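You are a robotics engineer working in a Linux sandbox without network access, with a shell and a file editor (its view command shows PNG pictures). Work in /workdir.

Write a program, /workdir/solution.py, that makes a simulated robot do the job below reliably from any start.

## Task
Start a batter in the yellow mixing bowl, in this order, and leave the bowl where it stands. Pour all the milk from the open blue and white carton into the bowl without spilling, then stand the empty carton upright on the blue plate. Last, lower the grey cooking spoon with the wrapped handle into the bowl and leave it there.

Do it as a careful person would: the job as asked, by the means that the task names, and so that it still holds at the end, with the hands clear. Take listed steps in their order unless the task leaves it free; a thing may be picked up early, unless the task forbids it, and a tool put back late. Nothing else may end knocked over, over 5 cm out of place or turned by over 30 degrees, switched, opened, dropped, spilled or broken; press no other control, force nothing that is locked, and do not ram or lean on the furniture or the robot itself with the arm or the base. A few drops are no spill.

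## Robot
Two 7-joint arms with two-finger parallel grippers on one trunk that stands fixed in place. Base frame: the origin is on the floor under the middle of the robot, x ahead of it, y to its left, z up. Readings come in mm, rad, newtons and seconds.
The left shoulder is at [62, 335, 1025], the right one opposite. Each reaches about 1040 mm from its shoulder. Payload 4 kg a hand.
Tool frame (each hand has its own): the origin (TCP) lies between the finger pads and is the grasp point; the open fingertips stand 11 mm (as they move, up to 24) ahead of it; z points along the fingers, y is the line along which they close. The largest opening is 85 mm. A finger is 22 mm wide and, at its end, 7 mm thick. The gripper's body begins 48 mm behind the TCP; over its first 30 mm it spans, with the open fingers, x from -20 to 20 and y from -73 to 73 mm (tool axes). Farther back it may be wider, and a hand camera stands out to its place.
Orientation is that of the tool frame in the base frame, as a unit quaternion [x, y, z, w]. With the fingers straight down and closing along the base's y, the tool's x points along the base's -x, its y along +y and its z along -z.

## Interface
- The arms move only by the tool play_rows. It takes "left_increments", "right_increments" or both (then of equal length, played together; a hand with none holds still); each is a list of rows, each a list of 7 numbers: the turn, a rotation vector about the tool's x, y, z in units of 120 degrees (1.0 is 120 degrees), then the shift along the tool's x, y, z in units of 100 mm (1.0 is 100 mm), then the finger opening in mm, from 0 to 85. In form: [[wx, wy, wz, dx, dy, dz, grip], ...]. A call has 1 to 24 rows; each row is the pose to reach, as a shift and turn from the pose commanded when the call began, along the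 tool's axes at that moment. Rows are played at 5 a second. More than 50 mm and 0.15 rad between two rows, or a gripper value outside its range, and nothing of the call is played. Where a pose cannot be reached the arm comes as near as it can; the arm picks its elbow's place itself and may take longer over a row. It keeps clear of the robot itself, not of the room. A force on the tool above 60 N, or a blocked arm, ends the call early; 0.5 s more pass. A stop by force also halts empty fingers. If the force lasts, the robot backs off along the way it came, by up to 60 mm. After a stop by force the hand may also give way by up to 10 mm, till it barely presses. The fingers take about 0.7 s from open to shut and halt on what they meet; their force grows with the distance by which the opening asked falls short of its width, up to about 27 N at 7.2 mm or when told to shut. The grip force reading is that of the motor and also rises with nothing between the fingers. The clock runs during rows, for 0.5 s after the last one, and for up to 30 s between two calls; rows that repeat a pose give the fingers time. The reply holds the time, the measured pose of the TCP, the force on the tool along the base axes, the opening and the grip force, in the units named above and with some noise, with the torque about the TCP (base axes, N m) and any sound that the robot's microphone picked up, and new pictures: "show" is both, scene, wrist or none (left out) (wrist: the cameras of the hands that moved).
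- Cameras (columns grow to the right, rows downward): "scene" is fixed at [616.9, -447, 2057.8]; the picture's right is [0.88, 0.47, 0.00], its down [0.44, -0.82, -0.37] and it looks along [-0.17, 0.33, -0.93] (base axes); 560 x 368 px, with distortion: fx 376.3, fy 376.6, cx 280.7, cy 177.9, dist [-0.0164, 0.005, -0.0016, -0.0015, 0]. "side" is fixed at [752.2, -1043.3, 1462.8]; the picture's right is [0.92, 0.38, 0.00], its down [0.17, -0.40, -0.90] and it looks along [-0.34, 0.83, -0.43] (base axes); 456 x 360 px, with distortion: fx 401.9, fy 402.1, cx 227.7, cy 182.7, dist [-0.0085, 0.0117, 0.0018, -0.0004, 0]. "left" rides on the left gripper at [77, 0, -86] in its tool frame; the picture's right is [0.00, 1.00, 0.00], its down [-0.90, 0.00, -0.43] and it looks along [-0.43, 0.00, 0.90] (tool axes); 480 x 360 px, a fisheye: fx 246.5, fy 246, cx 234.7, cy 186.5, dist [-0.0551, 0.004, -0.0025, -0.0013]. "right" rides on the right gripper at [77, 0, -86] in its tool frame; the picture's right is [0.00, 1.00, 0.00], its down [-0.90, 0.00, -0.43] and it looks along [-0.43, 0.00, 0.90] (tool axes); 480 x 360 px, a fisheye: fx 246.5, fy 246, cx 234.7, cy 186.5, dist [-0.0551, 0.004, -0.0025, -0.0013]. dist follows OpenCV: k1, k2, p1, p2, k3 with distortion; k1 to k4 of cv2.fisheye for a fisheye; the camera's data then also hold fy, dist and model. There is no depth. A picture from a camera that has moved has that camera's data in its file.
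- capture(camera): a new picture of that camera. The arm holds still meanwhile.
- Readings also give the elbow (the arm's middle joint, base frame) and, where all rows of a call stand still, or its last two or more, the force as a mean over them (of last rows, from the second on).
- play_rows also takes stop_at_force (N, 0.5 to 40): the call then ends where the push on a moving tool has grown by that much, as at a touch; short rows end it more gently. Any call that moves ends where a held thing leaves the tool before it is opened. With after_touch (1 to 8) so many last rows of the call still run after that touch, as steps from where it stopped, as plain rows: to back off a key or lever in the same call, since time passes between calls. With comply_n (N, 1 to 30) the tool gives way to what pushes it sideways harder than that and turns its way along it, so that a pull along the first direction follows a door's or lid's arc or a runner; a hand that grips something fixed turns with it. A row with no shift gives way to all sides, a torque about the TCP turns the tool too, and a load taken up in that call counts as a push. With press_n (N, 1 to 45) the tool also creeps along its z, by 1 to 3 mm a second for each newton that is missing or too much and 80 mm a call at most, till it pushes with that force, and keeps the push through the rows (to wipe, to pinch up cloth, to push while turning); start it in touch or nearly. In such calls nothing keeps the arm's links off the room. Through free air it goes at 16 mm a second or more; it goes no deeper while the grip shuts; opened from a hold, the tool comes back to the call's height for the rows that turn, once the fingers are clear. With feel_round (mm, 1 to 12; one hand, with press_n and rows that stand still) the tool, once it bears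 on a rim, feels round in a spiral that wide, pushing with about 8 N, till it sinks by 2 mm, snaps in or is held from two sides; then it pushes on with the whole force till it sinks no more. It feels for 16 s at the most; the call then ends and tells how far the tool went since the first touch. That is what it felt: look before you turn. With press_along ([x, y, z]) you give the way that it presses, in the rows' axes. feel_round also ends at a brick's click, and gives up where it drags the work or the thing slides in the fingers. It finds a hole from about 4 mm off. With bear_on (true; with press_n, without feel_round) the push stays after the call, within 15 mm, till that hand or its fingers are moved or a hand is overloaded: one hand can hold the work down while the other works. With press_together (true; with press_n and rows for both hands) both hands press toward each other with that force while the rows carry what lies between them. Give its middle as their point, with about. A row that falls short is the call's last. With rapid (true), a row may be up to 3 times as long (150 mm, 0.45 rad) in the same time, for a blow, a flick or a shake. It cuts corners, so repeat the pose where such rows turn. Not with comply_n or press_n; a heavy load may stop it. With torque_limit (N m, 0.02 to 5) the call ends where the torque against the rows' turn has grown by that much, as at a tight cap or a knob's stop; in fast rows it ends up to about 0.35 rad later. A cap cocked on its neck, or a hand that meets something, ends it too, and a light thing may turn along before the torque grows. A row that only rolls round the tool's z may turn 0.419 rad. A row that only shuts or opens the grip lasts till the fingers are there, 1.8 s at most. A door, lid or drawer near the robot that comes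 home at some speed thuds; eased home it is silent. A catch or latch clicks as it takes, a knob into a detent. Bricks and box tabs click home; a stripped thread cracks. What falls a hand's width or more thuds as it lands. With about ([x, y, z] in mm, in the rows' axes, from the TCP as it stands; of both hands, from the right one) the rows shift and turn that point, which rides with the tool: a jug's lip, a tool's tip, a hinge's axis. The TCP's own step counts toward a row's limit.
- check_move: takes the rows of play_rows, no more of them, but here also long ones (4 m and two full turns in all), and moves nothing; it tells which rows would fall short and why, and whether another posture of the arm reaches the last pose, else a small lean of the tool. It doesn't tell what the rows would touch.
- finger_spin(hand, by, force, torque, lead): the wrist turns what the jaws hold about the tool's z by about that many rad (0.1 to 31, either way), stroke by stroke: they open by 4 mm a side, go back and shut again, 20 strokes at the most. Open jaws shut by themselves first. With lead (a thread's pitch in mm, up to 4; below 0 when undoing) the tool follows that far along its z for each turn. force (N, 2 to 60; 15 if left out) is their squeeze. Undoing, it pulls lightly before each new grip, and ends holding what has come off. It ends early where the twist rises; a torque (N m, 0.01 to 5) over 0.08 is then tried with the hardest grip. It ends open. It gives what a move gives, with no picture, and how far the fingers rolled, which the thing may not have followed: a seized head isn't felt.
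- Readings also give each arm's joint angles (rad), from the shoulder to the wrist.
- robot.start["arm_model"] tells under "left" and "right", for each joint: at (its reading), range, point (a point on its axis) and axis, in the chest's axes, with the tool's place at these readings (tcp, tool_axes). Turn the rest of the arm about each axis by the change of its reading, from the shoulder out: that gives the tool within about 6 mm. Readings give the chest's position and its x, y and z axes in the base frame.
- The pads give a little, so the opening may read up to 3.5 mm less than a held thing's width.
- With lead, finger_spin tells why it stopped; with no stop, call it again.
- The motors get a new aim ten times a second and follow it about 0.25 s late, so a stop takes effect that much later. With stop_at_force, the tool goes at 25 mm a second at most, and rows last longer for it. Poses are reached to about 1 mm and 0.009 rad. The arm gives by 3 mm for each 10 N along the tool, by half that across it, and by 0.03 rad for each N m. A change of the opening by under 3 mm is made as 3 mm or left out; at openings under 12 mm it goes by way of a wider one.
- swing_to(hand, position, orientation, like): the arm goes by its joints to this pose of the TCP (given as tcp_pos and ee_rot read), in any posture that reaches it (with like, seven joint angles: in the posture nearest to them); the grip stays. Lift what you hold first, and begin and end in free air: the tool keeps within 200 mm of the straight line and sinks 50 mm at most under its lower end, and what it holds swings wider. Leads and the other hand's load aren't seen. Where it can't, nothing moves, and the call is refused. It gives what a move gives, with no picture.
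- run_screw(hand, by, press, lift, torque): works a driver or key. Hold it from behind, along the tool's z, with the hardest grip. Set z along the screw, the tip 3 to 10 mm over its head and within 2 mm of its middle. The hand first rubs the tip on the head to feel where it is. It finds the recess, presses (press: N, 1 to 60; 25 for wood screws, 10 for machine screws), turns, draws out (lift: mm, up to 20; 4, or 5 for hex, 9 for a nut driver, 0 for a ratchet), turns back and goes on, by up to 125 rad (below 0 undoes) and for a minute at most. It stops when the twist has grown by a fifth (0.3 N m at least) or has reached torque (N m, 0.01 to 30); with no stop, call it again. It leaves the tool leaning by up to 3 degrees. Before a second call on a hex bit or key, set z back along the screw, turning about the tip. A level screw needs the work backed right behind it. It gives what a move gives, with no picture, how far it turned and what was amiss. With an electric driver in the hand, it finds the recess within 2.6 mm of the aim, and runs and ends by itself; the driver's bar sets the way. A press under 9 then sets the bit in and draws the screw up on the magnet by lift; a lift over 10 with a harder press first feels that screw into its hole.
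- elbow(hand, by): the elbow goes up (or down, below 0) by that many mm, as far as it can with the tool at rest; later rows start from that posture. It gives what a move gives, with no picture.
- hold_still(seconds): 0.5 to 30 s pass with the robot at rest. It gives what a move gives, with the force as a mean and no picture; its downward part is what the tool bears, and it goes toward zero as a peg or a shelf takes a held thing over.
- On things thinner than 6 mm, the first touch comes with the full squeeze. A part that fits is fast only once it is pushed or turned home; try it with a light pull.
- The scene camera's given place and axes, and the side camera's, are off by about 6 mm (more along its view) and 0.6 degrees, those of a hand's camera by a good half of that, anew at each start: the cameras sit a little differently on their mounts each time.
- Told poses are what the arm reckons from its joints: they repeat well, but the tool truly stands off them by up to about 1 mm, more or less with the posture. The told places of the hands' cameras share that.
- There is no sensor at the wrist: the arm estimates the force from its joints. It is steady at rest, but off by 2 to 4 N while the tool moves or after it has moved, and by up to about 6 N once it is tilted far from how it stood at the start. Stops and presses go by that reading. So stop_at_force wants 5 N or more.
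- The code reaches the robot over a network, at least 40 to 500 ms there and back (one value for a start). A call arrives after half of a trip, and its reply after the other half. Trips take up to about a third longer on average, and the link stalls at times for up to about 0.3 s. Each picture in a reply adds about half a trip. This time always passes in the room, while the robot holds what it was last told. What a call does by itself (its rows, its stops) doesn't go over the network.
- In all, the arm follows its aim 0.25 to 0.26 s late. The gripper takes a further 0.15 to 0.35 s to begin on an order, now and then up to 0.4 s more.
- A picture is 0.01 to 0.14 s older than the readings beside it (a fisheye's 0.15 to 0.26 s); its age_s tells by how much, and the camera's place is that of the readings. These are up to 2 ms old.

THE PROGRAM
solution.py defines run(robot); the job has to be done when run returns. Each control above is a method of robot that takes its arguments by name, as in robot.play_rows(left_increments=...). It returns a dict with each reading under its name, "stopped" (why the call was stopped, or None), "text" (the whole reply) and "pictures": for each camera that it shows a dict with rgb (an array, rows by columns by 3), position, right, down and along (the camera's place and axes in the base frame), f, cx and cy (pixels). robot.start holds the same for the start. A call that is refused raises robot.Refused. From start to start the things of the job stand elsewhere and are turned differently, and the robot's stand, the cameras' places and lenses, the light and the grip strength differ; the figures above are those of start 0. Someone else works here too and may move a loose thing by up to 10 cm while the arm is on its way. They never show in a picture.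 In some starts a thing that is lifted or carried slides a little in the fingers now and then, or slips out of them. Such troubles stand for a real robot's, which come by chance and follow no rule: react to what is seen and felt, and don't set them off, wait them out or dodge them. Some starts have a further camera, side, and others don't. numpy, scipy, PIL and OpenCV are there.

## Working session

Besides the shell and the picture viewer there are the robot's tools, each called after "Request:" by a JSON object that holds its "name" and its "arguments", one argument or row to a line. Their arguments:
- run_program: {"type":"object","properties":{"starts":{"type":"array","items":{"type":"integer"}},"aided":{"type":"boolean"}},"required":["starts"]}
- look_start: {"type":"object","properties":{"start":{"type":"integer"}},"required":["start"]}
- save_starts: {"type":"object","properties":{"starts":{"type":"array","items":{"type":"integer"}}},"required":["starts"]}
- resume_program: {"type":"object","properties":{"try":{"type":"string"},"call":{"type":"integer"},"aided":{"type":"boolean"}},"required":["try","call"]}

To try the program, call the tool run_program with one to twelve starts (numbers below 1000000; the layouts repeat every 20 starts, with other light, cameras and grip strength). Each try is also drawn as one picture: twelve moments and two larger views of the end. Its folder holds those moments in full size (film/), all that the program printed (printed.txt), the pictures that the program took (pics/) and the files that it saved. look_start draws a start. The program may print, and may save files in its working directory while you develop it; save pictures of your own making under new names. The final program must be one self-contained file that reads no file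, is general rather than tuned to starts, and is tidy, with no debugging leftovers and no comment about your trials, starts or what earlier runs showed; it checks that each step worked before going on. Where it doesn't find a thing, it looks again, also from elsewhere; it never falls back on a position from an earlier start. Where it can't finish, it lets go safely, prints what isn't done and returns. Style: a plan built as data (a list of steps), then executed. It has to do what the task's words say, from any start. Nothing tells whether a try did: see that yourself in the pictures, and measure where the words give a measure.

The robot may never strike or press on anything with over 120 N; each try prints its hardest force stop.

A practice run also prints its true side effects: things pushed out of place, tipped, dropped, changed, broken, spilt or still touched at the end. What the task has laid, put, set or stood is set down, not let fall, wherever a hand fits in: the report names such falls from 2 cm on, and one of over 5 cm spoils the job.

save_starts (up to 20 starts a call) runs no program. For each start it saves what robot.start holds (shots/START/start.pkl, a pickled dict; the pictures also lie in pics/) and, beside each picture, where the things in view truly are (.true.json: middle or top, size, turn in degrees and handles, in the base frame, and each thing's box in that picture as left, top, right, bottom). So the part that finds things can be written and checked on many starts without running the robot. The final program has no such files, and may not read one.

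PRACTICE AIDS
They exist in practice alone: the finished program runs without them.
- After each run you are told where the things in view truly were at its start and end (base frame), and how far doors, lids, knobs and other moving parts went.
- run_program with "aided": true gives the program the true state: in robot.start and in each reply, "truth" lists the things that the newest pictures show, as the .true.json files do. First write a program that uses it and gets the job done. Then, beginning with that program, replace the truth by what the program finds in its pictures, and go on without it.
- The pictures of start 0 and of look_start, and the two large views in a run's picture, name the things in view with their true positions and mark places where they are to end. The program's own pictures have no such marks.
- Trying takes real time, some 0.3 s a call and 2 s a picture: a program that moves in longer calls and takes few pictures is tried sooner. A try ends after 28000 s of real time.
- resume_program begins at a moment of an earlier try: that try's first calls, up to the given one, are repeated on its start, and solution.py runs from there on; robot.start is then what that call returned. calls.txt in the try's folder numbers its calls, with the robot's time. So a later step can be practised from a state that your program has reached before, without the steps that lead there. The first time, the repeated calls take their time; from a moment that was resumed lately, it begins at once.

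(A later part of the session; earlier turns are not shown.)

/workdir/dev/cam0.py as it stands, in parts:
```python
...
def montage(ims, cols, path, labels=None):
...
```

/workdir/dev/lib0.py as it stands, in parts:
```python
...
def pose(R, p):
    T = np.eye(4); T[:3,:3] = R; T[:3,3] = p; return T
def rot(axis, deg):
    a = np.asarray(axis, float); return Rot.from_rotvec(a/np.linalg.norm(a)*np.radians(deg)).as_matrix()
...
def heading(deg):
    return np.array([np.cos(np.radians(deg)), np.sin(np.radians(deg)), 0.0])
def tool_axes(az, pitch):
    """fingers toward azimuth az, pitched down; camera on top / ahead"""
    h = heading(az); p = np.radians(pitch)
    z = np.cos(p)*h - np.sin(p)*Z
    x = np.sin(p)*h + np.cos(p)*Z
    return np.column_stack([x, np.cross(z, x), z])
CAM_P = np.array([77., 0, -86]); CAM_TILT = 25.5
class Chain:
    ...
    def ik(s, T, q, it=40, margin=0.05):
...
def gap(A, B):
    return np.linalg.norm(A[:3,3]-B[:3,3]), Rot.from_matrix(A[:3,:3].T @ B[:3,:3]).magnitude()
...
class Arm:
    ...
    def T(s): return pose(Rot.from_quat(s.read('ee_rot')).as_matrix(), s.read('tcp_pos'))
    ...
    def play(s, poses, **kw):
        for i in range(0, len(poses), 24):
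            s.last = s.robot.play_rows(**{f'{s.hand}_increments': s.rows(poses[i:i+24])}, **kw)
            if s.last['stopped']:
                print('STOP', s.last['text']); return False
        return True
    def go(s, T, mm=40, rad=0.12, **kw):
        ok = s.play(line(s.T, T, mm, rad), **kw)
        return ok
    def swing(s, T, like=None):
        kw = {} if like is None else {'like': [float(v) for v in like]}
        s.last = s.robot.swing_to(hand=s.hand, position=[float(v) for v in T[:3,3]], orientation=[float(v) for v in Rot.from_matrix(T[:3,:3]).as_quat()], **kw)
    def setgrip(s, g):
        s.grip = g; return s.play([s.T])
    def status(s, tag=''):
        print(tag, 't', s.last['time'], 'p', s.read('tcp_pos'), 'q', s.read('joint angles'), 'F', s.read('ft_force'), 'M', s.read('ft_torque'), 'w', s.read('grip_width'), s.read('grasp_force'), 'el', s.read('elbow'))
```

View /workdir/pics/z.png

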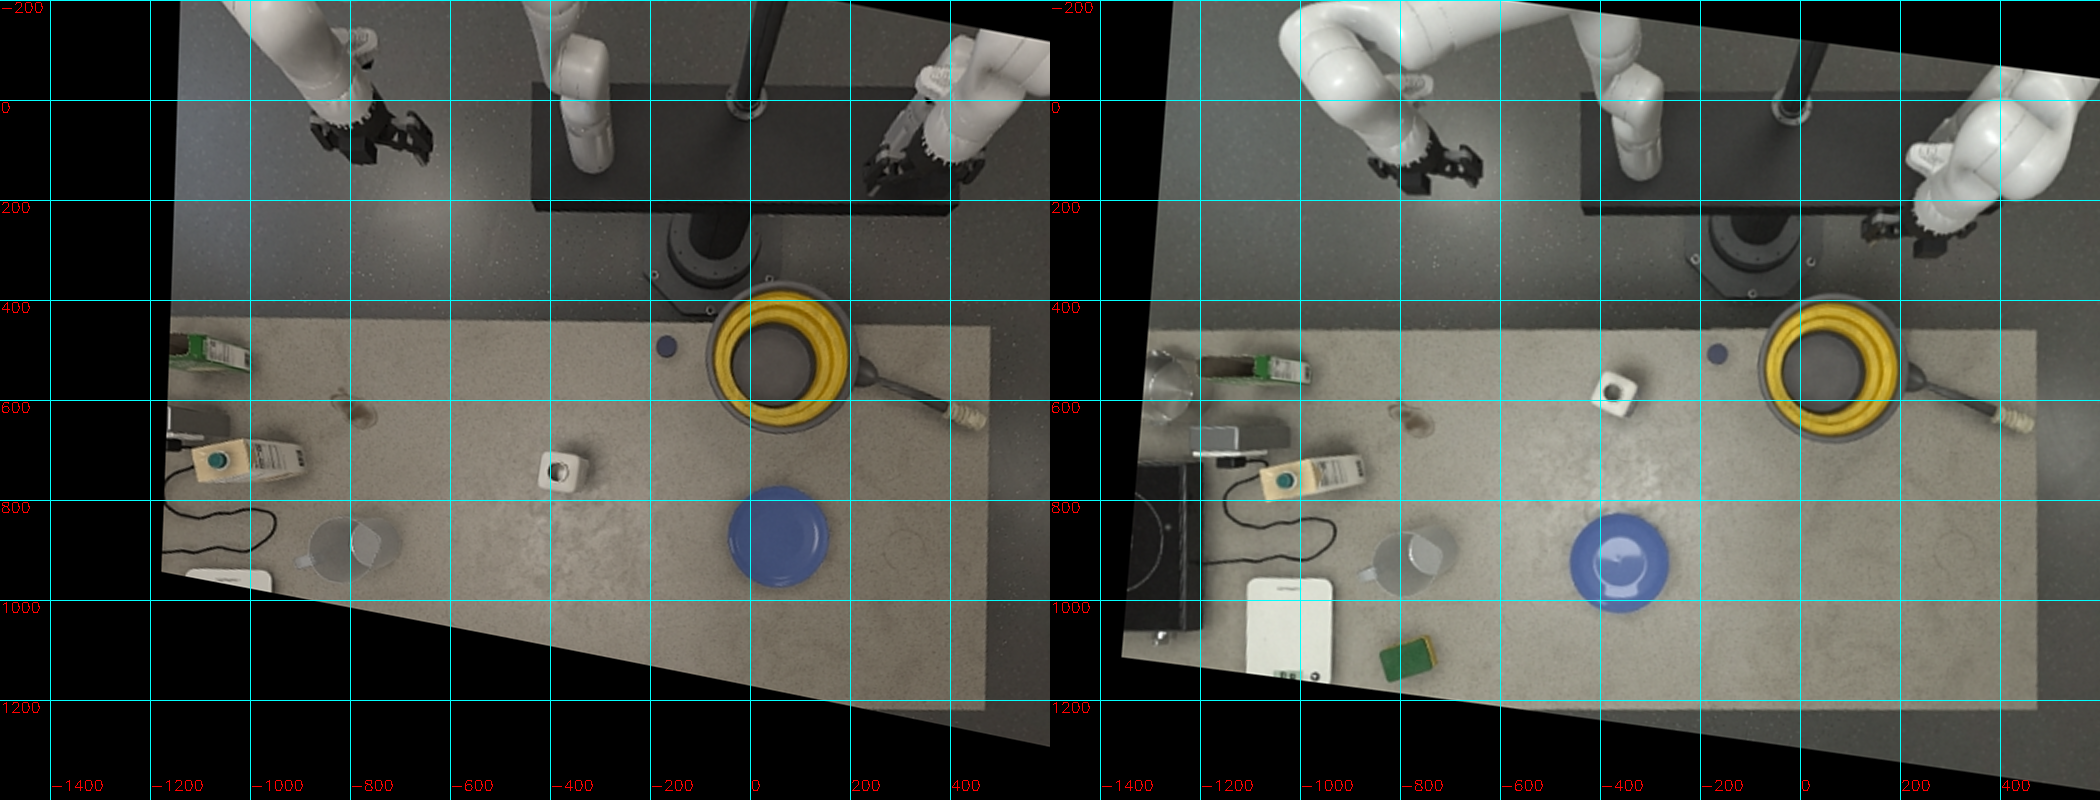

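```bash
cd /workdir/dev; cat > e1.py <<'E'

def things(r):
    return {t['name'].split()[-1]: t for t in (r['truth']['things'] if isinstance(r['truth'],dict) else r['truth'])}
def cam_pose(at, look_az, elev, dist):
    """tool pose, camera looks at point `at` from dist, looking toward look_az, elev deg below horizontal"""
    R = tool_axes(look_az, elev-CAM_TILT)
    d = np.cos(np.radians(elev))*heading(look_az)-np.sin(np.radians(elev))*Z
    return pose(R, np.array(at)-d*dist-R@CAM_P)
def like(ch,T):
    W=T[:3,3]-309.5*T[:3,2]; sh=ch.pt[1]; a=np.arctan2(W[1]-sh[1],W[0]-60)*np.sign(ch.ax[0][2])
    for q5,q6,q7 in [(0,-1,0),(0,1,0),(-1,-1.5,1),(1.5,-1.5,-0.5)]:
        q,ok=ch.ik(T,[a,0.6,0,1.8,q5,q6,q7],it=60,margin=0.1)
        if ok: return q
def run(robot):
    print(robot.start['truth'])
    th = things(robot.start)
    R = Arm(robot,'right'); L = Arm(robot,'left')
    cr, cl = Chain(robot.start,'right'), Chain(robot.start,'left')
    c = np.array(th['carton']['centre']); yaw = th['carton']['yaw']
    az = min([yaw+90*k for k in range(-4,5)], key=lambda a: abs(a-55))
    def shot(A,ch,T,swing=False):
        try:
            if swing: A.swing(T,like(ch,T))
            else: A.go(T)
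            A.status('shot'); print('   err',gap(A.T,T))
            r = robot.capture(camera=A.hand)
            return r
        except robot.Refused as e: print('refused',e)
    top = c+[0,0,80]
    r=shot(R,cr,cam_pose(top,45,90,260),True); print(r.keys(), r['text'])
    shot(R,cr,cam_pose(top,az,90,220))
    shot(R,cr,cam_pose(top,az-45,65,260))
    shot(R,cr,cam_pose(c+[0,0,30],az-45,45,280))
    shot(R,cr,cam_pose(c+[0,0,30],az-15,45,280))
    shot(R,cr,pose(tool_axes(az,10),c-100*heading(az)+[0,0,120]))
    shot(R,cr,pose(tool_axes(az,10),c-100*heading(az)+[0,0,50]))
    shot(R,cr,pose(tool_axes(az,10),c-100*heading(az)))
    shot(R,cr,pose(tool_axes(az,10),c-60*heading(az)))
    s = np.array(th['spoon']['centre']); sy = th['spoon']['yaw']
    h = heading(sy)
    shot(L,cl,cam_pose(s,-22,90,380),True)
    shot(L,cl,cam_pose(s-h*80,-22,90,250))
    shot(L,cl,cam_pose(s-h*60,-22,45,260))
    shot(L,cl,cam_pose(s+h*40,-22,50,300))
    shot(L,cl,cam_pose(s-h*80,sy+180,90,250))
    b = np.array(th['bowl']['centre'])
    shot(L,cl,cam_pose(b,0,90,380))
    shot(L,cl,cam_pose(b,-60,60,380))
E
cat lib0.py e1.py > ../solution.py
```

```text
(no output)
```

Request:
{"name": "run_program", "arguments": {
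  "starts": [5],
  "aided": true
}}

```text
start 5: the program ran to its end; ended at 46 s after 32 calls; force stops 0; side effects: none; picture: runs/002_start5/film.png
truly, at the start (base frame, mm): blue milk carton middle [578.0, -424.0, 948.0], turned -100.0 degrees; yellow mixing bowl middle [538.0, -11.0, 906.0], turned 90.0 degrees; side plate middle [886.0, -217.0, 860.0], turned -164.0 degrees; grey cooking spoon middle [588.0, 258.0, 868.0], turned -112.0 degrees
truly, at the end (base frame, mm): blue milk carton middle [578.0, -424.0, 948.0], turned -100.0 degrees; yellow mixing bowl middle [538.0, -11.0, 906.0], turned 90.0 degrees; side plate middle [886.0, -217.0, 860.0], turned -164.0 degrees; grey cooking spoon middle [588.0, 258.0, 868.0], turned -112.0 degrees; middle shallow island drawer middle [682.0, -586.0, 720.0], slid to 0.0 (shut 0.0, open 430.0); carton cap middle [500.0, -220.0, 857.0], turned 90.0 degrees
truly, parts that move: middle shallow island drawer slides from 0 (shut) to 430 (open) mm: 0 at the start, 0 to 0 on the way, 0 at the end; left shallow island drawer slides from 0 (shut) to 430 (open) mm: 0 at the start, 0 to 0 on the way, 0 at the end
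27, -0.51, 0.817, 2.361, -1.941, -1.187] F [3.1, -0.8, -0.7] M [-0.24, -0.03, 0.44] w 85.1 0.0 el [260.0, -651.9, 1207.9]
   err (np.float64(0.6561234934060133), 0.0048476485475186515)
shot t 22.0 p [560.9, -521.9, 998.7] q [-1.005, 1.208, -0.492, 0.876, 2.416, -1.871, -1.059] F [2.5, -1.5, 0.6] M [-0.28, 0.01, 0.27] w 85.1 0.0 el [265.0, -663.9, 1177.0]
   err (np.float64(0.947326976320446), 0.005478472652070875)
shot t 23.1 p [560.4, -522.1, 946.9] q [-0.995, 1.278, -0.454, 0.881, 2.435, -1.843, -0.979] F [3.1, -0.8, 0.9] M [-0.37, 0.1, 0.23] w 85.1 0.0 el [274.2, -670.0, 1149.1]
   err (np.float64(1.1875607407131108), 0.005453716552458474)
shot t 24.1 p [567.2, -483.4, 948.5] q [-0.974, 1.236, -0.476, 1.007, 2.431, -1.751, -0.955] F [3.5, -2.2, 1.5] M [-0.45, 0.12, 0.47] w 85.1 0.2 el [278.0, -661.0, 1166.2]
   err (np.float64(0.7016397028669241), 0.00596462392569313)
shot t 31.8 p [557.7, 270.4, 1137.6] q [-0.695, 0.243, -0.923, 1.484, 0.113, 1.068, 0.183] F [-0.5, -1.4, 1.1] M [0.12, 0.09, 0.07] w 85.1 0.1 el [129.0, 397.9, 1434.0]
   err (np.float64(0.4786878234991756), 0.0037970953694837907)
shot t 33.3 p [587.8, 344.4, 1006.5] q [-0.764, 0.442, -0.86, 1.698, 0.232, 0.737, 0.271] F [-1.1, -1.0, 0.6] M [0.09, -0.02, 0.13] w 85.1 0.0 el [180.9, 457.1, 1406.9]
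   err (np.float64(0.7330783688490309), 0.005287825052722636)
shot t 35.5 p [503.9, 359.6, 958.4] q [-1.414, 0.859, -1.183, 2.531, 0.316, -0.536, 0.761] F [-1.2, -3.4, 0.8] M [0.33, 0.03, 0.52] w 85.1 0.0 el [99.9, 641.9, 1303.9]
   err (np.float64(14.957617900569572), 0.09593441446134415)
shot t 37.0 p [503.4, 359.2, 958.6] q [-1.445, 0.941, -1.283, 2.531, 0.099, -0.515, 0.99] F [-1.1, -2.4, 0.0] M [-0.04, -0.06, 0.36] w 85.1 0.0 el [92.2, 665.1, 1278.1]
   err (np.float64(111.63876660947295), 0.012402598901111579)
shot t 38.4 p [507.7, 358.2, 961.0] q [-1.433, 0.984, -1.395, 2.527, -0.22, -0.552, 1.22] F [-0.5, -1.2, -0.8] M [-0.06, -0.04, 0.16] w 85.1 0.1 el [96.8, 674.9, 1262.9]
   err (np.float64(122.11673904984906), 1.6337300775476955)
shot t 42.9 p [506.7, -10.4, 1176.3] q [-1.714, -0.705, -1.569, 1.054, -0.681, 1.522, -0.202] F [-0.4, -0.3, -0.6] M [0.01, 0.02, -0.13] w 85.1 0.0 el [88.2, 53.0, 1341.0]
   err (np.float64(1.6998254813518399), 0.010798590510790658)
shot t 46.1 p [458.3, 129.8, 1122.3] q [-0.866, 0.014, -0.778, 2.056, -1.143, 0.96, 1.796] F [0.9, -1.8, 1.0] M [0.25, 0.19, 0.06] w 85.1 0.0 el [55.0, 335.9, 1446.0]
   err (np.float64(1.7861433103464668), 0.006258117257917037)
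```

```bash
cd /workdir; ls runs/002_start5 runs/002_start5/*/; cat runs/002_start5/printed.txt; cat runs/002_start5/calls.txt
```

```text
runs/002_start5:
calls.txt
film
film.png
pics
printed.txt
solution.py

runs/002_start5/film/:
00_0s.png
01_12s.png
02_12s.png
03_18s.png
04_23s.png
05_23s.png
06_32s.png
07_32s.png
08_37s.png
09_43s.png
10_43s.png
11_46s.png

runs/002_start5/pics/:
000_left.json
000_left.png
000_right.json
000_right.png
000_scene.json
000_scene.png
000_side.json
000_side.png
003_right.json
003_right.png
005_right.json
005_right.png
007_right.json
007_right.png
010_right.json
010_right.png
012_right.json
012_right.png
014_right.json
014_right.png
016_right.json
016_right.png
019_right.json
019_right.png
021_right.json
021_right.png
024_left.json
024_left.png
026_left.json
026_left.png
028_left.json
028_left.png
031_left.json
031_left.png
033_left.json
033_left.png
036_left.json
036_left.png
038_left.json
038_left.png
[{'name': 'blue milk carton', 'centre': [578.0, -424.0, 948.0], 'size': [74.0, 74.0, 197.0], 'yaw': -100.0, 'tilt': 0, 'foot_top_z': [850.0, 1047.0]}, {'name': 'yellow mixing bowl', 'centre': [538.0, -11.0, 906.0], 'size': [281.0, 281.0, 113.0], 'yaw': 90.0, 'tilt': 0, 'foot_top_z': [850.0, 963.0]}, {'name': 'side plate', 'centre': [886.0, -217.0, 860.0], 'size': [200.0, 197.0, 20.0], 'yaw': -164.0, 'tilt': 0, 'foot_top_z': [850.0, 870.0]}, {'name': 'grey cooking spoon', 'centre': [588.0, 258.0, 868.0], 'size': [324.0, 61.0, 39.0], 'yaw': -112.0, 'tilt': 8, 'foot_top_z': [842.0, 894.0]}]
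shot t 12.0 p [555.3, -447.3, 1176.7] q [-0.567, 0.346, -0.131, 1.115, 2.768, -1.529, -1.92] F [1.5, 0.1, 0.5] M [-0.1, 0.06, 0.15] w 85.1 0.1 el [177.0, -411.0, 1421.0]
   err (np.float64(0.6795555781652244), 0.0017494987217580521)
dict_keys(['stopped', 'text', 'taken', 'truth', 'pictures']) taken
shot t 13.9 p [572.8, -455.7, 1138.2] q [-0.581, 0.628, -0.239, 0.796, 2.834, -1.817, -1.433] F [0.3, 0.7, 1.9] M [-0.28, -0.01, 0.02] w 85.1 0.1 el [261.9, -470.2, 1366.0]
   err (np.float64(1.1029477065177566), 0.006294438110525248)
shot t 16.4 p [502.1, -477.9, 1149.4] q [-0.979, 0.185, -0.145, 1.684, 2.25, -1.279, -1.419] F [2.3, -0.2, -0.4] M [-0.01, -0.02, 0.09] w 85.1 0.1 el [97.9, -396.1, 1439.0]
   err (np.float64(0.8632391028425522), 0.0048735688792698306)
shot t 17.8 p [460.5, -505.2, 1075.1] q [-1.456, 0.454, -0.433, 1.984, 2.011, -1.264, -0.799] F [2.5, -1.3, 0.3] M [0.04, -0.09, 0.3] w 85.1 0.0 el [74.9, -512.0, 1404.1]
   err (np.float64(0.9873328256954043), 0.006475109331982317)
shot t 19.5 p [518.2, -553.3, 1073.0] q [-1.171, 0.869, -0.428, 1.175, 2.361, -1.705, -1.093] F [2.9, -0.8, 1.5] M [-0.29, 0.1, 0.31] w 85.1 0.1 el [179.1, -626.8, 1298.9]
   err (np.float64(1.7649978573042473), 0.008530497827550864)
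shot t 20.9 p [560.9, -522.5, 1068.6] q [-0.998, 1.127, -0.51, 0.817, 2.361, -1.941, -1.187] F [3.1, -0.8, -0.7] M [-0.24, -0.03, 0.44] w 85.1 0.0 el [260.0, -651.9, 1207.9]
   err (np.float64(0.6561234934060133), 0.0048476485475186515)
shot t 22.0 p [560.9, -521.9, 998.7] q [-1.005, 1.208, -0.492, 0.876, 2.416, -1.871, -1.059] F [2.5, -1.5, 0.6] M [-0.28, 0.01, 0.27] w 85.1 0.0 el [265.0, -663.9, 1177.0]
   err (np.float64(0.947326976320446), 0.005478472652070875)
shot t 23.1 p [560.4, -522.1, 946.9] q [-0.995, 1.278, -0.454, 0.881, 2.435, -1.843, -0.979] F [3.1, -0.8, 0.9] M [-0.37, 0.1, 0.23] w 85.1 0.0 el [274.2, -670.0, 1149.1]
   err (np.float64(1.1875607407131108), 0.005453716552458474)
shot t 24.1 p [567.2, -483.4, 948.5] q [-0.974, 1.236, -0.476, 1.007, 2.431, -1.751, -0.955] F [3.5, -2.2, 1.5] M [-0.45, 0.12, 0.47] w 85.1 0.2 el [278.0, -661.0, 1166.2]
   err (np.float64(0.7016397028669241), 0.00596462392569313)
shot t 31.8 p [557.7, 270.4, 1137.6] q [-0.695, 0.243, -0.923, 1.484, 0.113, 1.068, 0.183] F [-0.5, -1.4, 1.1] M [0.12, 0.09, 0.07] w 85.1 0.1 el [129.0, 397.9, 1434.0]
   err (np.float64(0.4786878234991756), 0.0037970953694837907)
shot t 33.3 p [587.8, 344.4, 1006.5] q [-0.764, 0.442, -0.86, 1.698, 0.232, 0.737, 0.271] F [-1.1, -1.0, 0.6] M [0.09, -0.02, 0.13] w 85.1 0.0 el [180.9, 457.1, 1406.9]
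   err (np.float64(0.7330783688490309), 0.005287825052722636)
shot t 35.5 p [503.9, 359.6, 958.4] q [-1.414, 0.859, -1.183, 2.531, 0.316, -0.536, 0.761] F [-1.2, -3.4, 0.8] M [0.33, 0.03, 0.52] w 85.1 0.0 el [99.9, 641.9, 1303.9]
   err (np.float64(14.957617900569572), 0.09593441446134415)
shot t 37.0 p [503.4, 359.2, 958.6] q [-1.445, 0.941, -1.283, 2.531, 0.099, -0.515, 0.99] F [-1.1, -2.4, 0.0] M [-0.04, -0.06, 0.36] w 85.1 0.0 el [92.2, 665.1, 1278.1]
   err (np.float64(111.63876660947295), 0.012402598901111579)
shot t 38.4 p [507.7, 358.2, 961.0] q [-1.433, 0.984, -1.395, 2.527, -0.22, -0.552, 1.22] F [-0.5, -1.2, -0.8] M [-0.06, -0.04, 0.16] w 85.1 0.1 el [96.8, 674.9, 1262.9]
   err (np.float64(122.11673904984906), 1.6337300775476955)
shot t 42.9 p [506.7, -10.4, 1176.3] q [-1.714, -0.705, -1.569, 1.054, -0.681, 1.522, -0.202] F [-0.4, -0.3, -0.6] M [0.01, 0.02, -0.13] w 85.1 0.0 el [88.2, 53.0, 1341.0]
   err (np.float64(1.6998254813518399), 0.010798590510790658)
shot t 46.1 p [458.3, 129.8, 1122.3] q [-0.866, 0.014, -0.778, 2.056, -1.143, 0.96, 1.796] F [0.9, -1.8, 1.0] M [0.25, 0.19, 0.06] w 85.1 0.0 el [55.0, 335.9, 1446.0]
   err (np.float64(1.7861433103464668), 0.006258117257917037)
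1 12.0 s swing_to
2 12.1 s capture
3 13.9 s play_rows
4 14.0 s capture
5 16.4 s play_rows
6 16.5 s capture
7 17.8 s play_rows
8 17.9 s capture
9 19.5 s play_rows
10 19.6 s capture
11 20.9 s play_rows
12 21.0 s capture
13 22.0 s play_rows
14 22.1 s capture
15 23.1 s play_rows
16 23.2 s capture
17 24.1 s play_rows
18 24.2 s capture
19 31.8 s swing_to
20 31.9 s capture
21 33.3 s play_rows
22 33.4 s capture
23 35.5 s play_rows
24 35.6 s capture
25 37.0 s play_rows
26 37.1 s capture
27 38.4 s play_rows
28 38.5 s capture
29 42.9 s play_rows
30 43.0 s capture
31 46.1 s play_rows
32 46.2 s capture
```

View /workdir/runs/002_start5/film.png

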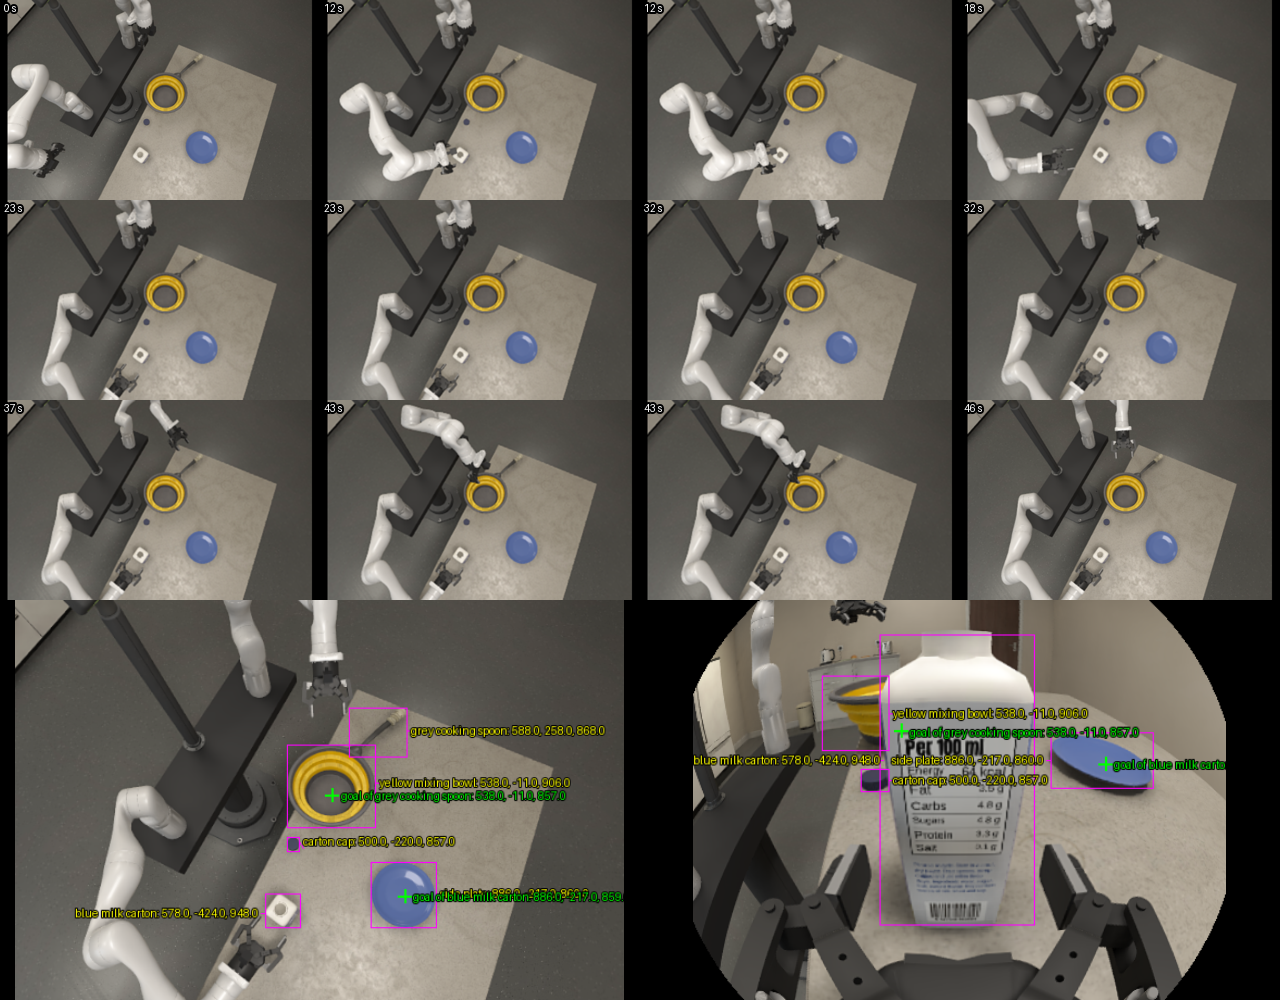

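```bash
cd /workdir/dev; cat > mont.py <<'E'
import sys
from cam0 import *
run,pat=sys.argv[1],sys.argv[2]; cols=int(sys.argv[3]) if len(sys.argv)>3 else 4
fs=sorted(glob.glob(f'/workdir/runs/{run}*/pics/{pat}.png'))
if len(sys.argv)>4: fs=eval('fs['+sys.argv[4]+']')
montage([cv2.imread(f)[...,::-1] for f in fs],cols,'/workdir/pics/z.png',[f.split('/')[-3][-8:]+' '+f.split('/')[-1][:-4] for f in fs])
E
python3 mont.py 002 '0*_[lr]*' 4 2:
```

```text
(no output)
```

View /workdir/pics/z.png

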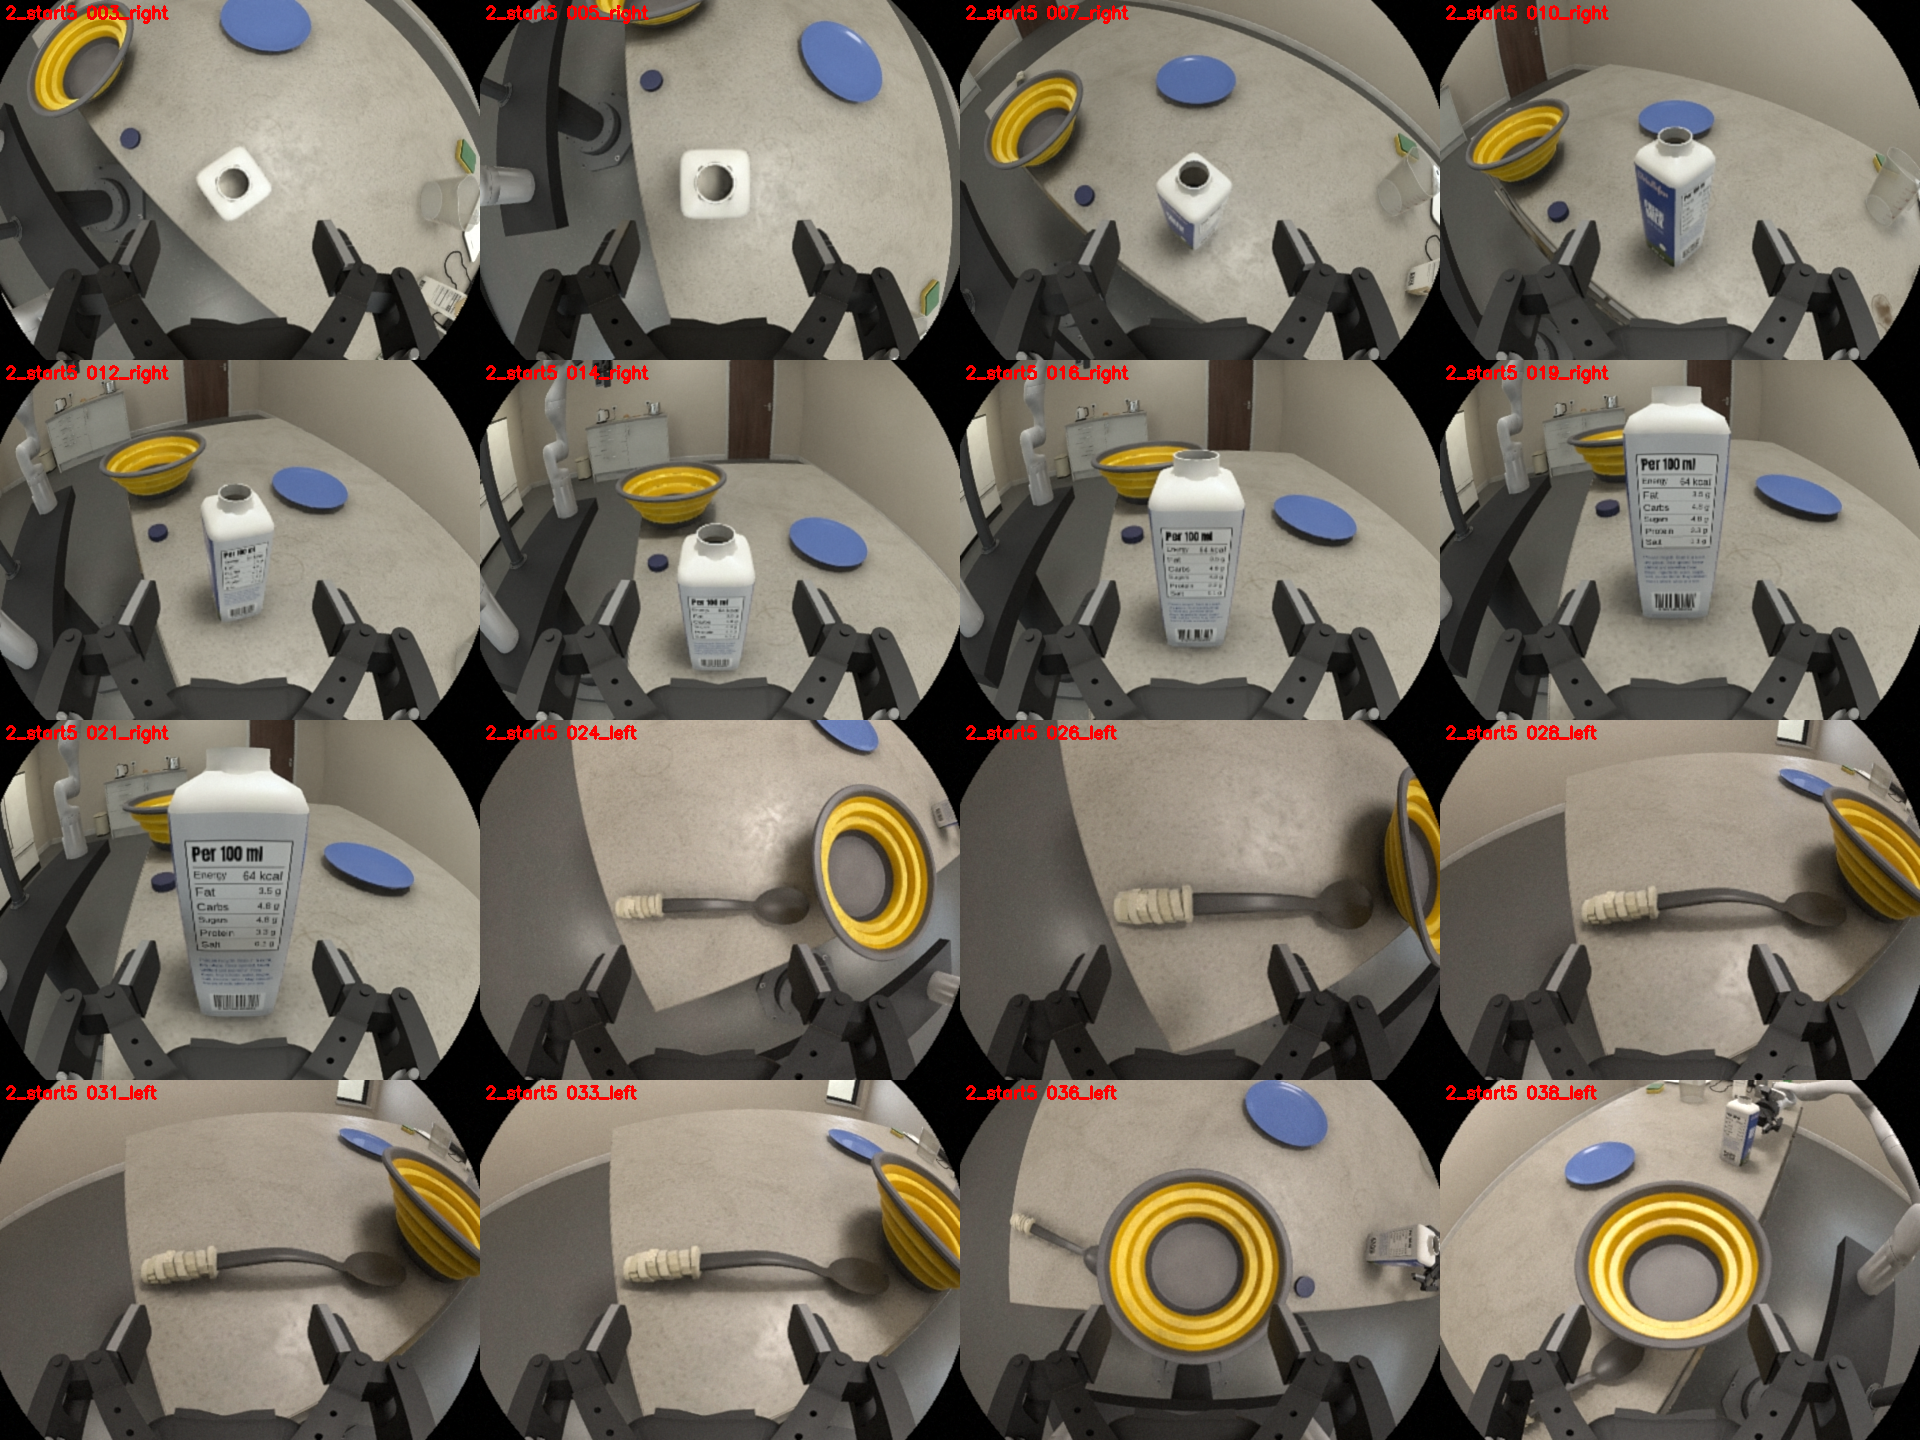

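```bash
cd /workdir/dev; cat > ehelp.py <<'E'

def things(r):
    return {t['name'].split()[-1]: t for t in r['truth']}
def cam_pose(at, look_az, elev, dist):
    R = tool_axes(look_az, elev-CAM_TILT)
    d = np.cos(np.radians(elev))*heading(look_az)-np.sin(np.radians(elev))*Z
    return pose(R, np.array(at)-d*dist-R@CAM_P)
def like(ch,T):
    W=T[:3,3]-309.5*T[:3,2]; sh=ch.pt[1]; a=np.arctan2(W[1]-sh[1],W[0]-60)*np.sign(ch.ax[0][2])
    for q5,q6,q7 in [(0,-1,0),(0,1,0),(-1,-1.5,1),(1.5,-1.5,-0.5)]:
        q,ok=ch.ik(T,[a,0.6,0,1.8,q5,q6,q7],it=60,margin=0.1)
        if ok: return q
def apply(T,P): return np.asarray(P)@T[:3,:3].T+T[:3,3]
def pour_pose(b, az, G, tilt):
    R = rot(Z,az) @ rot(X,-tilt)
    lip = np.array([0,17,197.])
    r = np.interp(tilt,[40,90,130,180],[65,55,30,-10])
    C = pose(R, np.r_[b[:2],963.] - heading(az+90)*r - R@lip)
    pts = [(x,y,z) for x in (-37,37) for y in (-37,37) for z in np.linspace(0,175,15)]+[(0,17,197),(0,-17,197)]
    tp = [(x,y,z) for x in (-20,20) for y in (-75,75) for z in (-80,-60,-40)]+[(x,y,z) for x in (-12,12) for y in (-60,60) for z in (-20,10)]
    tp += [(50*np.cos(a),50*np.sin(a),z) for a in np.arange(8)*np.pi/4 for z in np.arange(-320,-70,25)]
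    tp += [(105,y,z) for y in (-25,25) for z in (-70,-110)]
    P = np.vstack([apply(C,pts), apply(C@G,tp)])
    rr = np.linalg.norm(P[:,:2]-b[:2],axis=1)
    floor = np.interp(rr,[80,105,165,230],[975,985,985,880])
    C[2,3] += (floor-P[:,2]).max()
    return C@G
E
cat > e2.py <<'E'
def run(robot):
    th = things(robot.start)
    R = Arm(robot,'right'); L = Arm(robot,'left')
    cr, cl = Chain(robot.start,'right'), Chain(robot.start,'left')
    c = np.array(th['carton']['centre']); yaw = th['carton']['yaw']; b = np.array(th['bowl']['centre'])
    az = min([yaw+90*k for k in range(-4,5)], key=lambda a: abs(a-55))
    T = cam_pose(b+[0,0,70],-105,25,380); L.swing(T,like(cl,T)); L.status('L')
    C = pose(rot(Z,az),[c[0],c[1],850]); G = pose(tool_axes(0,5),[-2,0,95])
    pre = C@pose(np.eye(3),[-80,0,0])@G
    hi = pose(np.eye(3),[0,0,200])@pre
    R.swing(hi,like(cr,hi)); R.go(pre); R.status('pre')
    R.go(C@G,mm=10); R.status('at')
    R.last = robot.hold_still(seconds=1); R.status('at')
    R.setgrip(0); R.status('grip'); robot.capture(camera='right')
    R.go(pose(np.eye(3),[0,0,30])@C@G,mm=8); R.status('lift')
    R.last = robot.hold_still(seconds=1); R.status('lift'); print(R.last['text']); robot.capture(camera='right')
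    R.go(pose(np.eye(3),[0,0,150])@C@G,mm=20); R.status('lift')
    paz = 65
    R.go(pour_pose(b,paz,G,0),mm=20,rad=0.06); R.status('over')
    t0 = 0
    for t in [30,45,55,65,75,80,85,90,95,100,110,120,135,150,165]:
        R.play([pour_pose(b,paz,G,a) for a in np.arange(t0+1.25,t+0.01,1.25)]); t0=t
        R.status(f'tilt {t}'); print('    ',gap(R.T,pour_pose(b,paz,G,t)), [l for l in R.last['text'].split('\n') if 'sound' in l])
        r = robot.capture(camera='left'); print('   ',things(r).get('carton'))
        if t in (90,150): robot.capture(camera='right'); robot.capture(camera='side'); robot.capture(camera='scene')
        R.last = robot.hold_still(seconds=2); R.status('   held')
    R.play([pour_pose(b,paz,G,a) for a in np.arange(t0-5,-0.01,-5)]); R.status('back')
    robot.capture(camera='left')
    p = np.array(th['plate']['centre'])
    P = pose(rot(Z,30),[p[0],p[1],859])
    R.go(pose(np.eye(3),[0,0,130])@P@G,mm=25,rad=0.08); R.status('overplate')
    R.go(pose(np.eye(3),[0,0,20])@P@G,mm=20); R.status('overplate')
    R.go(pose(np.eye(3),[0,0,-15])@P@G,mm=2,stop_at_force=6); R.status('down'); print(R.last['text'])
    robot.capture(camera='right')
    R.setgrip(85); R.status('open')
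    R.go(R.T@pose(np.eye(3),[0,0,-90]),mm=15); robot.capture(camera='right')
    R.go(pose(np.eye(3),[0,0,200])@R.T)
    robot.capture(camera='scene'); robot.capture(camera='side')
E
cat lib0.py ehelp.py e2.py > ../solution.py
```

```text
(no output)
```

Request:
{"name": "run_program", "arguments": {
  "starts": [5],
  "aided": true
}}

```text
start 5: the program ran to its end; ended at 142 s after 76 calls; force stops 0; side effects: none; picture: runs/003_start5/film.png
truly, at the start (base frame, mm): blue milk carton middle [578.0, -424.0, 948.0], turned -100.0 degrees; yellow mixing bowl middle [538.0, -11.0, 906.0], turned 90.0 degrees; side plate middle [886.0, -217.0, 860.0], turned -164.0 degrees; grey cooking spoon middle [588.0, 258.0, 868.0], turned -112.0 degrees
truly, at the end (base frame, mm): blue milk carton middle [877.0, -222.0, 955.0], turned -150.0 degrees; yellow mixing bowl middle [538.0, -11.0, 906.0], turned 90.0 degrees; side plate middle [886.0, -217.0, 860.0], turned -164.0 degrees; grey cooking spoon middle [588.0, 258.0, 868.0], turned -112.0 degrees; carton cap middle [500.0, -220.0, 857.0], turned 90.0 degrees
truly, parts that move: left shallow island drawer slides from 0 (shut) to 430 (open) mm: 0 at the start, 0 to 0 on the way, 0 at the end; middle shallow island drawer slides from 0 (shut) to 430 (open) mm: 0 at the start, 0 to 0 on the way, 0 at the end
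-1.3, 1.2] M [-0.21, -0.18, 0.25] w 70.7 23.4 el [370.1, -513.0, 1242.0]
overplate t 133.4 p [884.2, -218.2, 974.6] q [-0.469, 1.19, -0.773, 1.41, 0.866, -0.552, 0.068] F [3.6, -2.4, 0.1] M [-0.01, -0.36, 0.69] w 70.7 23.1 el [404.1, -513.0, 1184.8]
STOP time: 136.8
left_tcp_pos: [604.5, 238.0, 1060.3]
left_ee_rot: [0.428, -0.559, 0.431, 0.564]
left_ft_force: [0.8, -0.1, 3.4]
left_ft_torque: [0.56, -0.22, -0.1]
left_grip_width: 85.1
left_grasp_force: 0.1
left_joint angles: [-0.422, 1.15, -0.272, 0.918, 2.051, -1.969, -1.065]
left_elbow: [408.0, 492.1, 1198.2]
right_tcp_pos: [883.7, -218.6, 955.5]
right_ee_rot: [0.71, 0.193, 0.655, -0.174]
right_ft_force: [3.8, -1.5, 1.2]
right_ft_torque: [-0.04, -0.28, 0.48]
right_grip_width: 70.7
right_grasp_force: 24.2
right_joint angles: [-0.464, 1.227, -0.759, 1.407, 0.871, -0.586, 0.086]
right_elbow: [408.9, -513.0, 1170.9]
right joints allow a turn about the tool's z of: [6.283, -5.411]
chest position: [-0.0, -0.1, 1024.7]
chest axes: [[1.0, 0.0, 0.0], [0.0, 1.0, 0.0], [0.0, 0.0, 1.0]]
stopped in row 14 (right hand): the force on the tool changed by as much as was asked; the commanded pose now lies on the row's line, as far along as the tool got
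down t 136.8 p [883.7, -218.6, 955.5] q [-0.464, 1.227, -0.759, 1.407, 0.871, -0.586, 0.086] F [3.8, -1.5, 1.2] M [-0.04, -0.28, 0.48] w 70.7 24.2 el [408.9, -513.0, 1170.9]
time: 136.8
left_tcp_pos: [604.5, 238.0, 1060.3]
left_ee_rot: [0.428, -0.559, 0.431, 0.564]
left_ft_force: [0.8, -0.1, 3.4]
left_ft_torque: [0.56, -0.22, -0.1]
left_grip_width: 85.1
left_grasp_force: 0.1
left_joint angles: [-0.422, 1.15, -0.272, 0.918, 2.051, -1.969, -1.065]
left_elbow: [408.0, 492.1, 1198.2]
right_tcp_pos: [883.7, -218.6, 955.5]
right_ee_rot: [0.71, 0.193, 0.655, -0.174]
right_ft_force: [3.8, -1.5, 1.2]
right_ft_torque: [-0.04, -0.28, 0.48]
right_grip_width: 70.7
right_grasp_force: 24.2
right_joint angles: [-0.464, 1.227, -0.759, 1.407, 0.871, -0.586, 0.086]
right_elbow: [408.9, -513.0, 1170.9]
right joints allow a turn about the tool's z of: [6.283, -5.411]
chest position: [-0.0, -0.1, 1024.7]
chest axes: [[1.0, 0.0, 0.0], [0.0, 1.0, 0.0], [0.0, 0.0, 1.0]]
stopped in row 14 (right hand): the force on the tool changed by as much as was asked; the commanded pose now lies on the row's line, as far along as the tool got
open t 138.2 p [883.7, -218.5, 955.4] q [-0.466, 1.223, -0.763, 1.407, 0.871, -0.572, 0.073] F [3.0, -1.1, -1.1] M [0.12, -0.54, 0.42] w 85.1 0.0 el [409.1, -514.0, 1171.9]
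```

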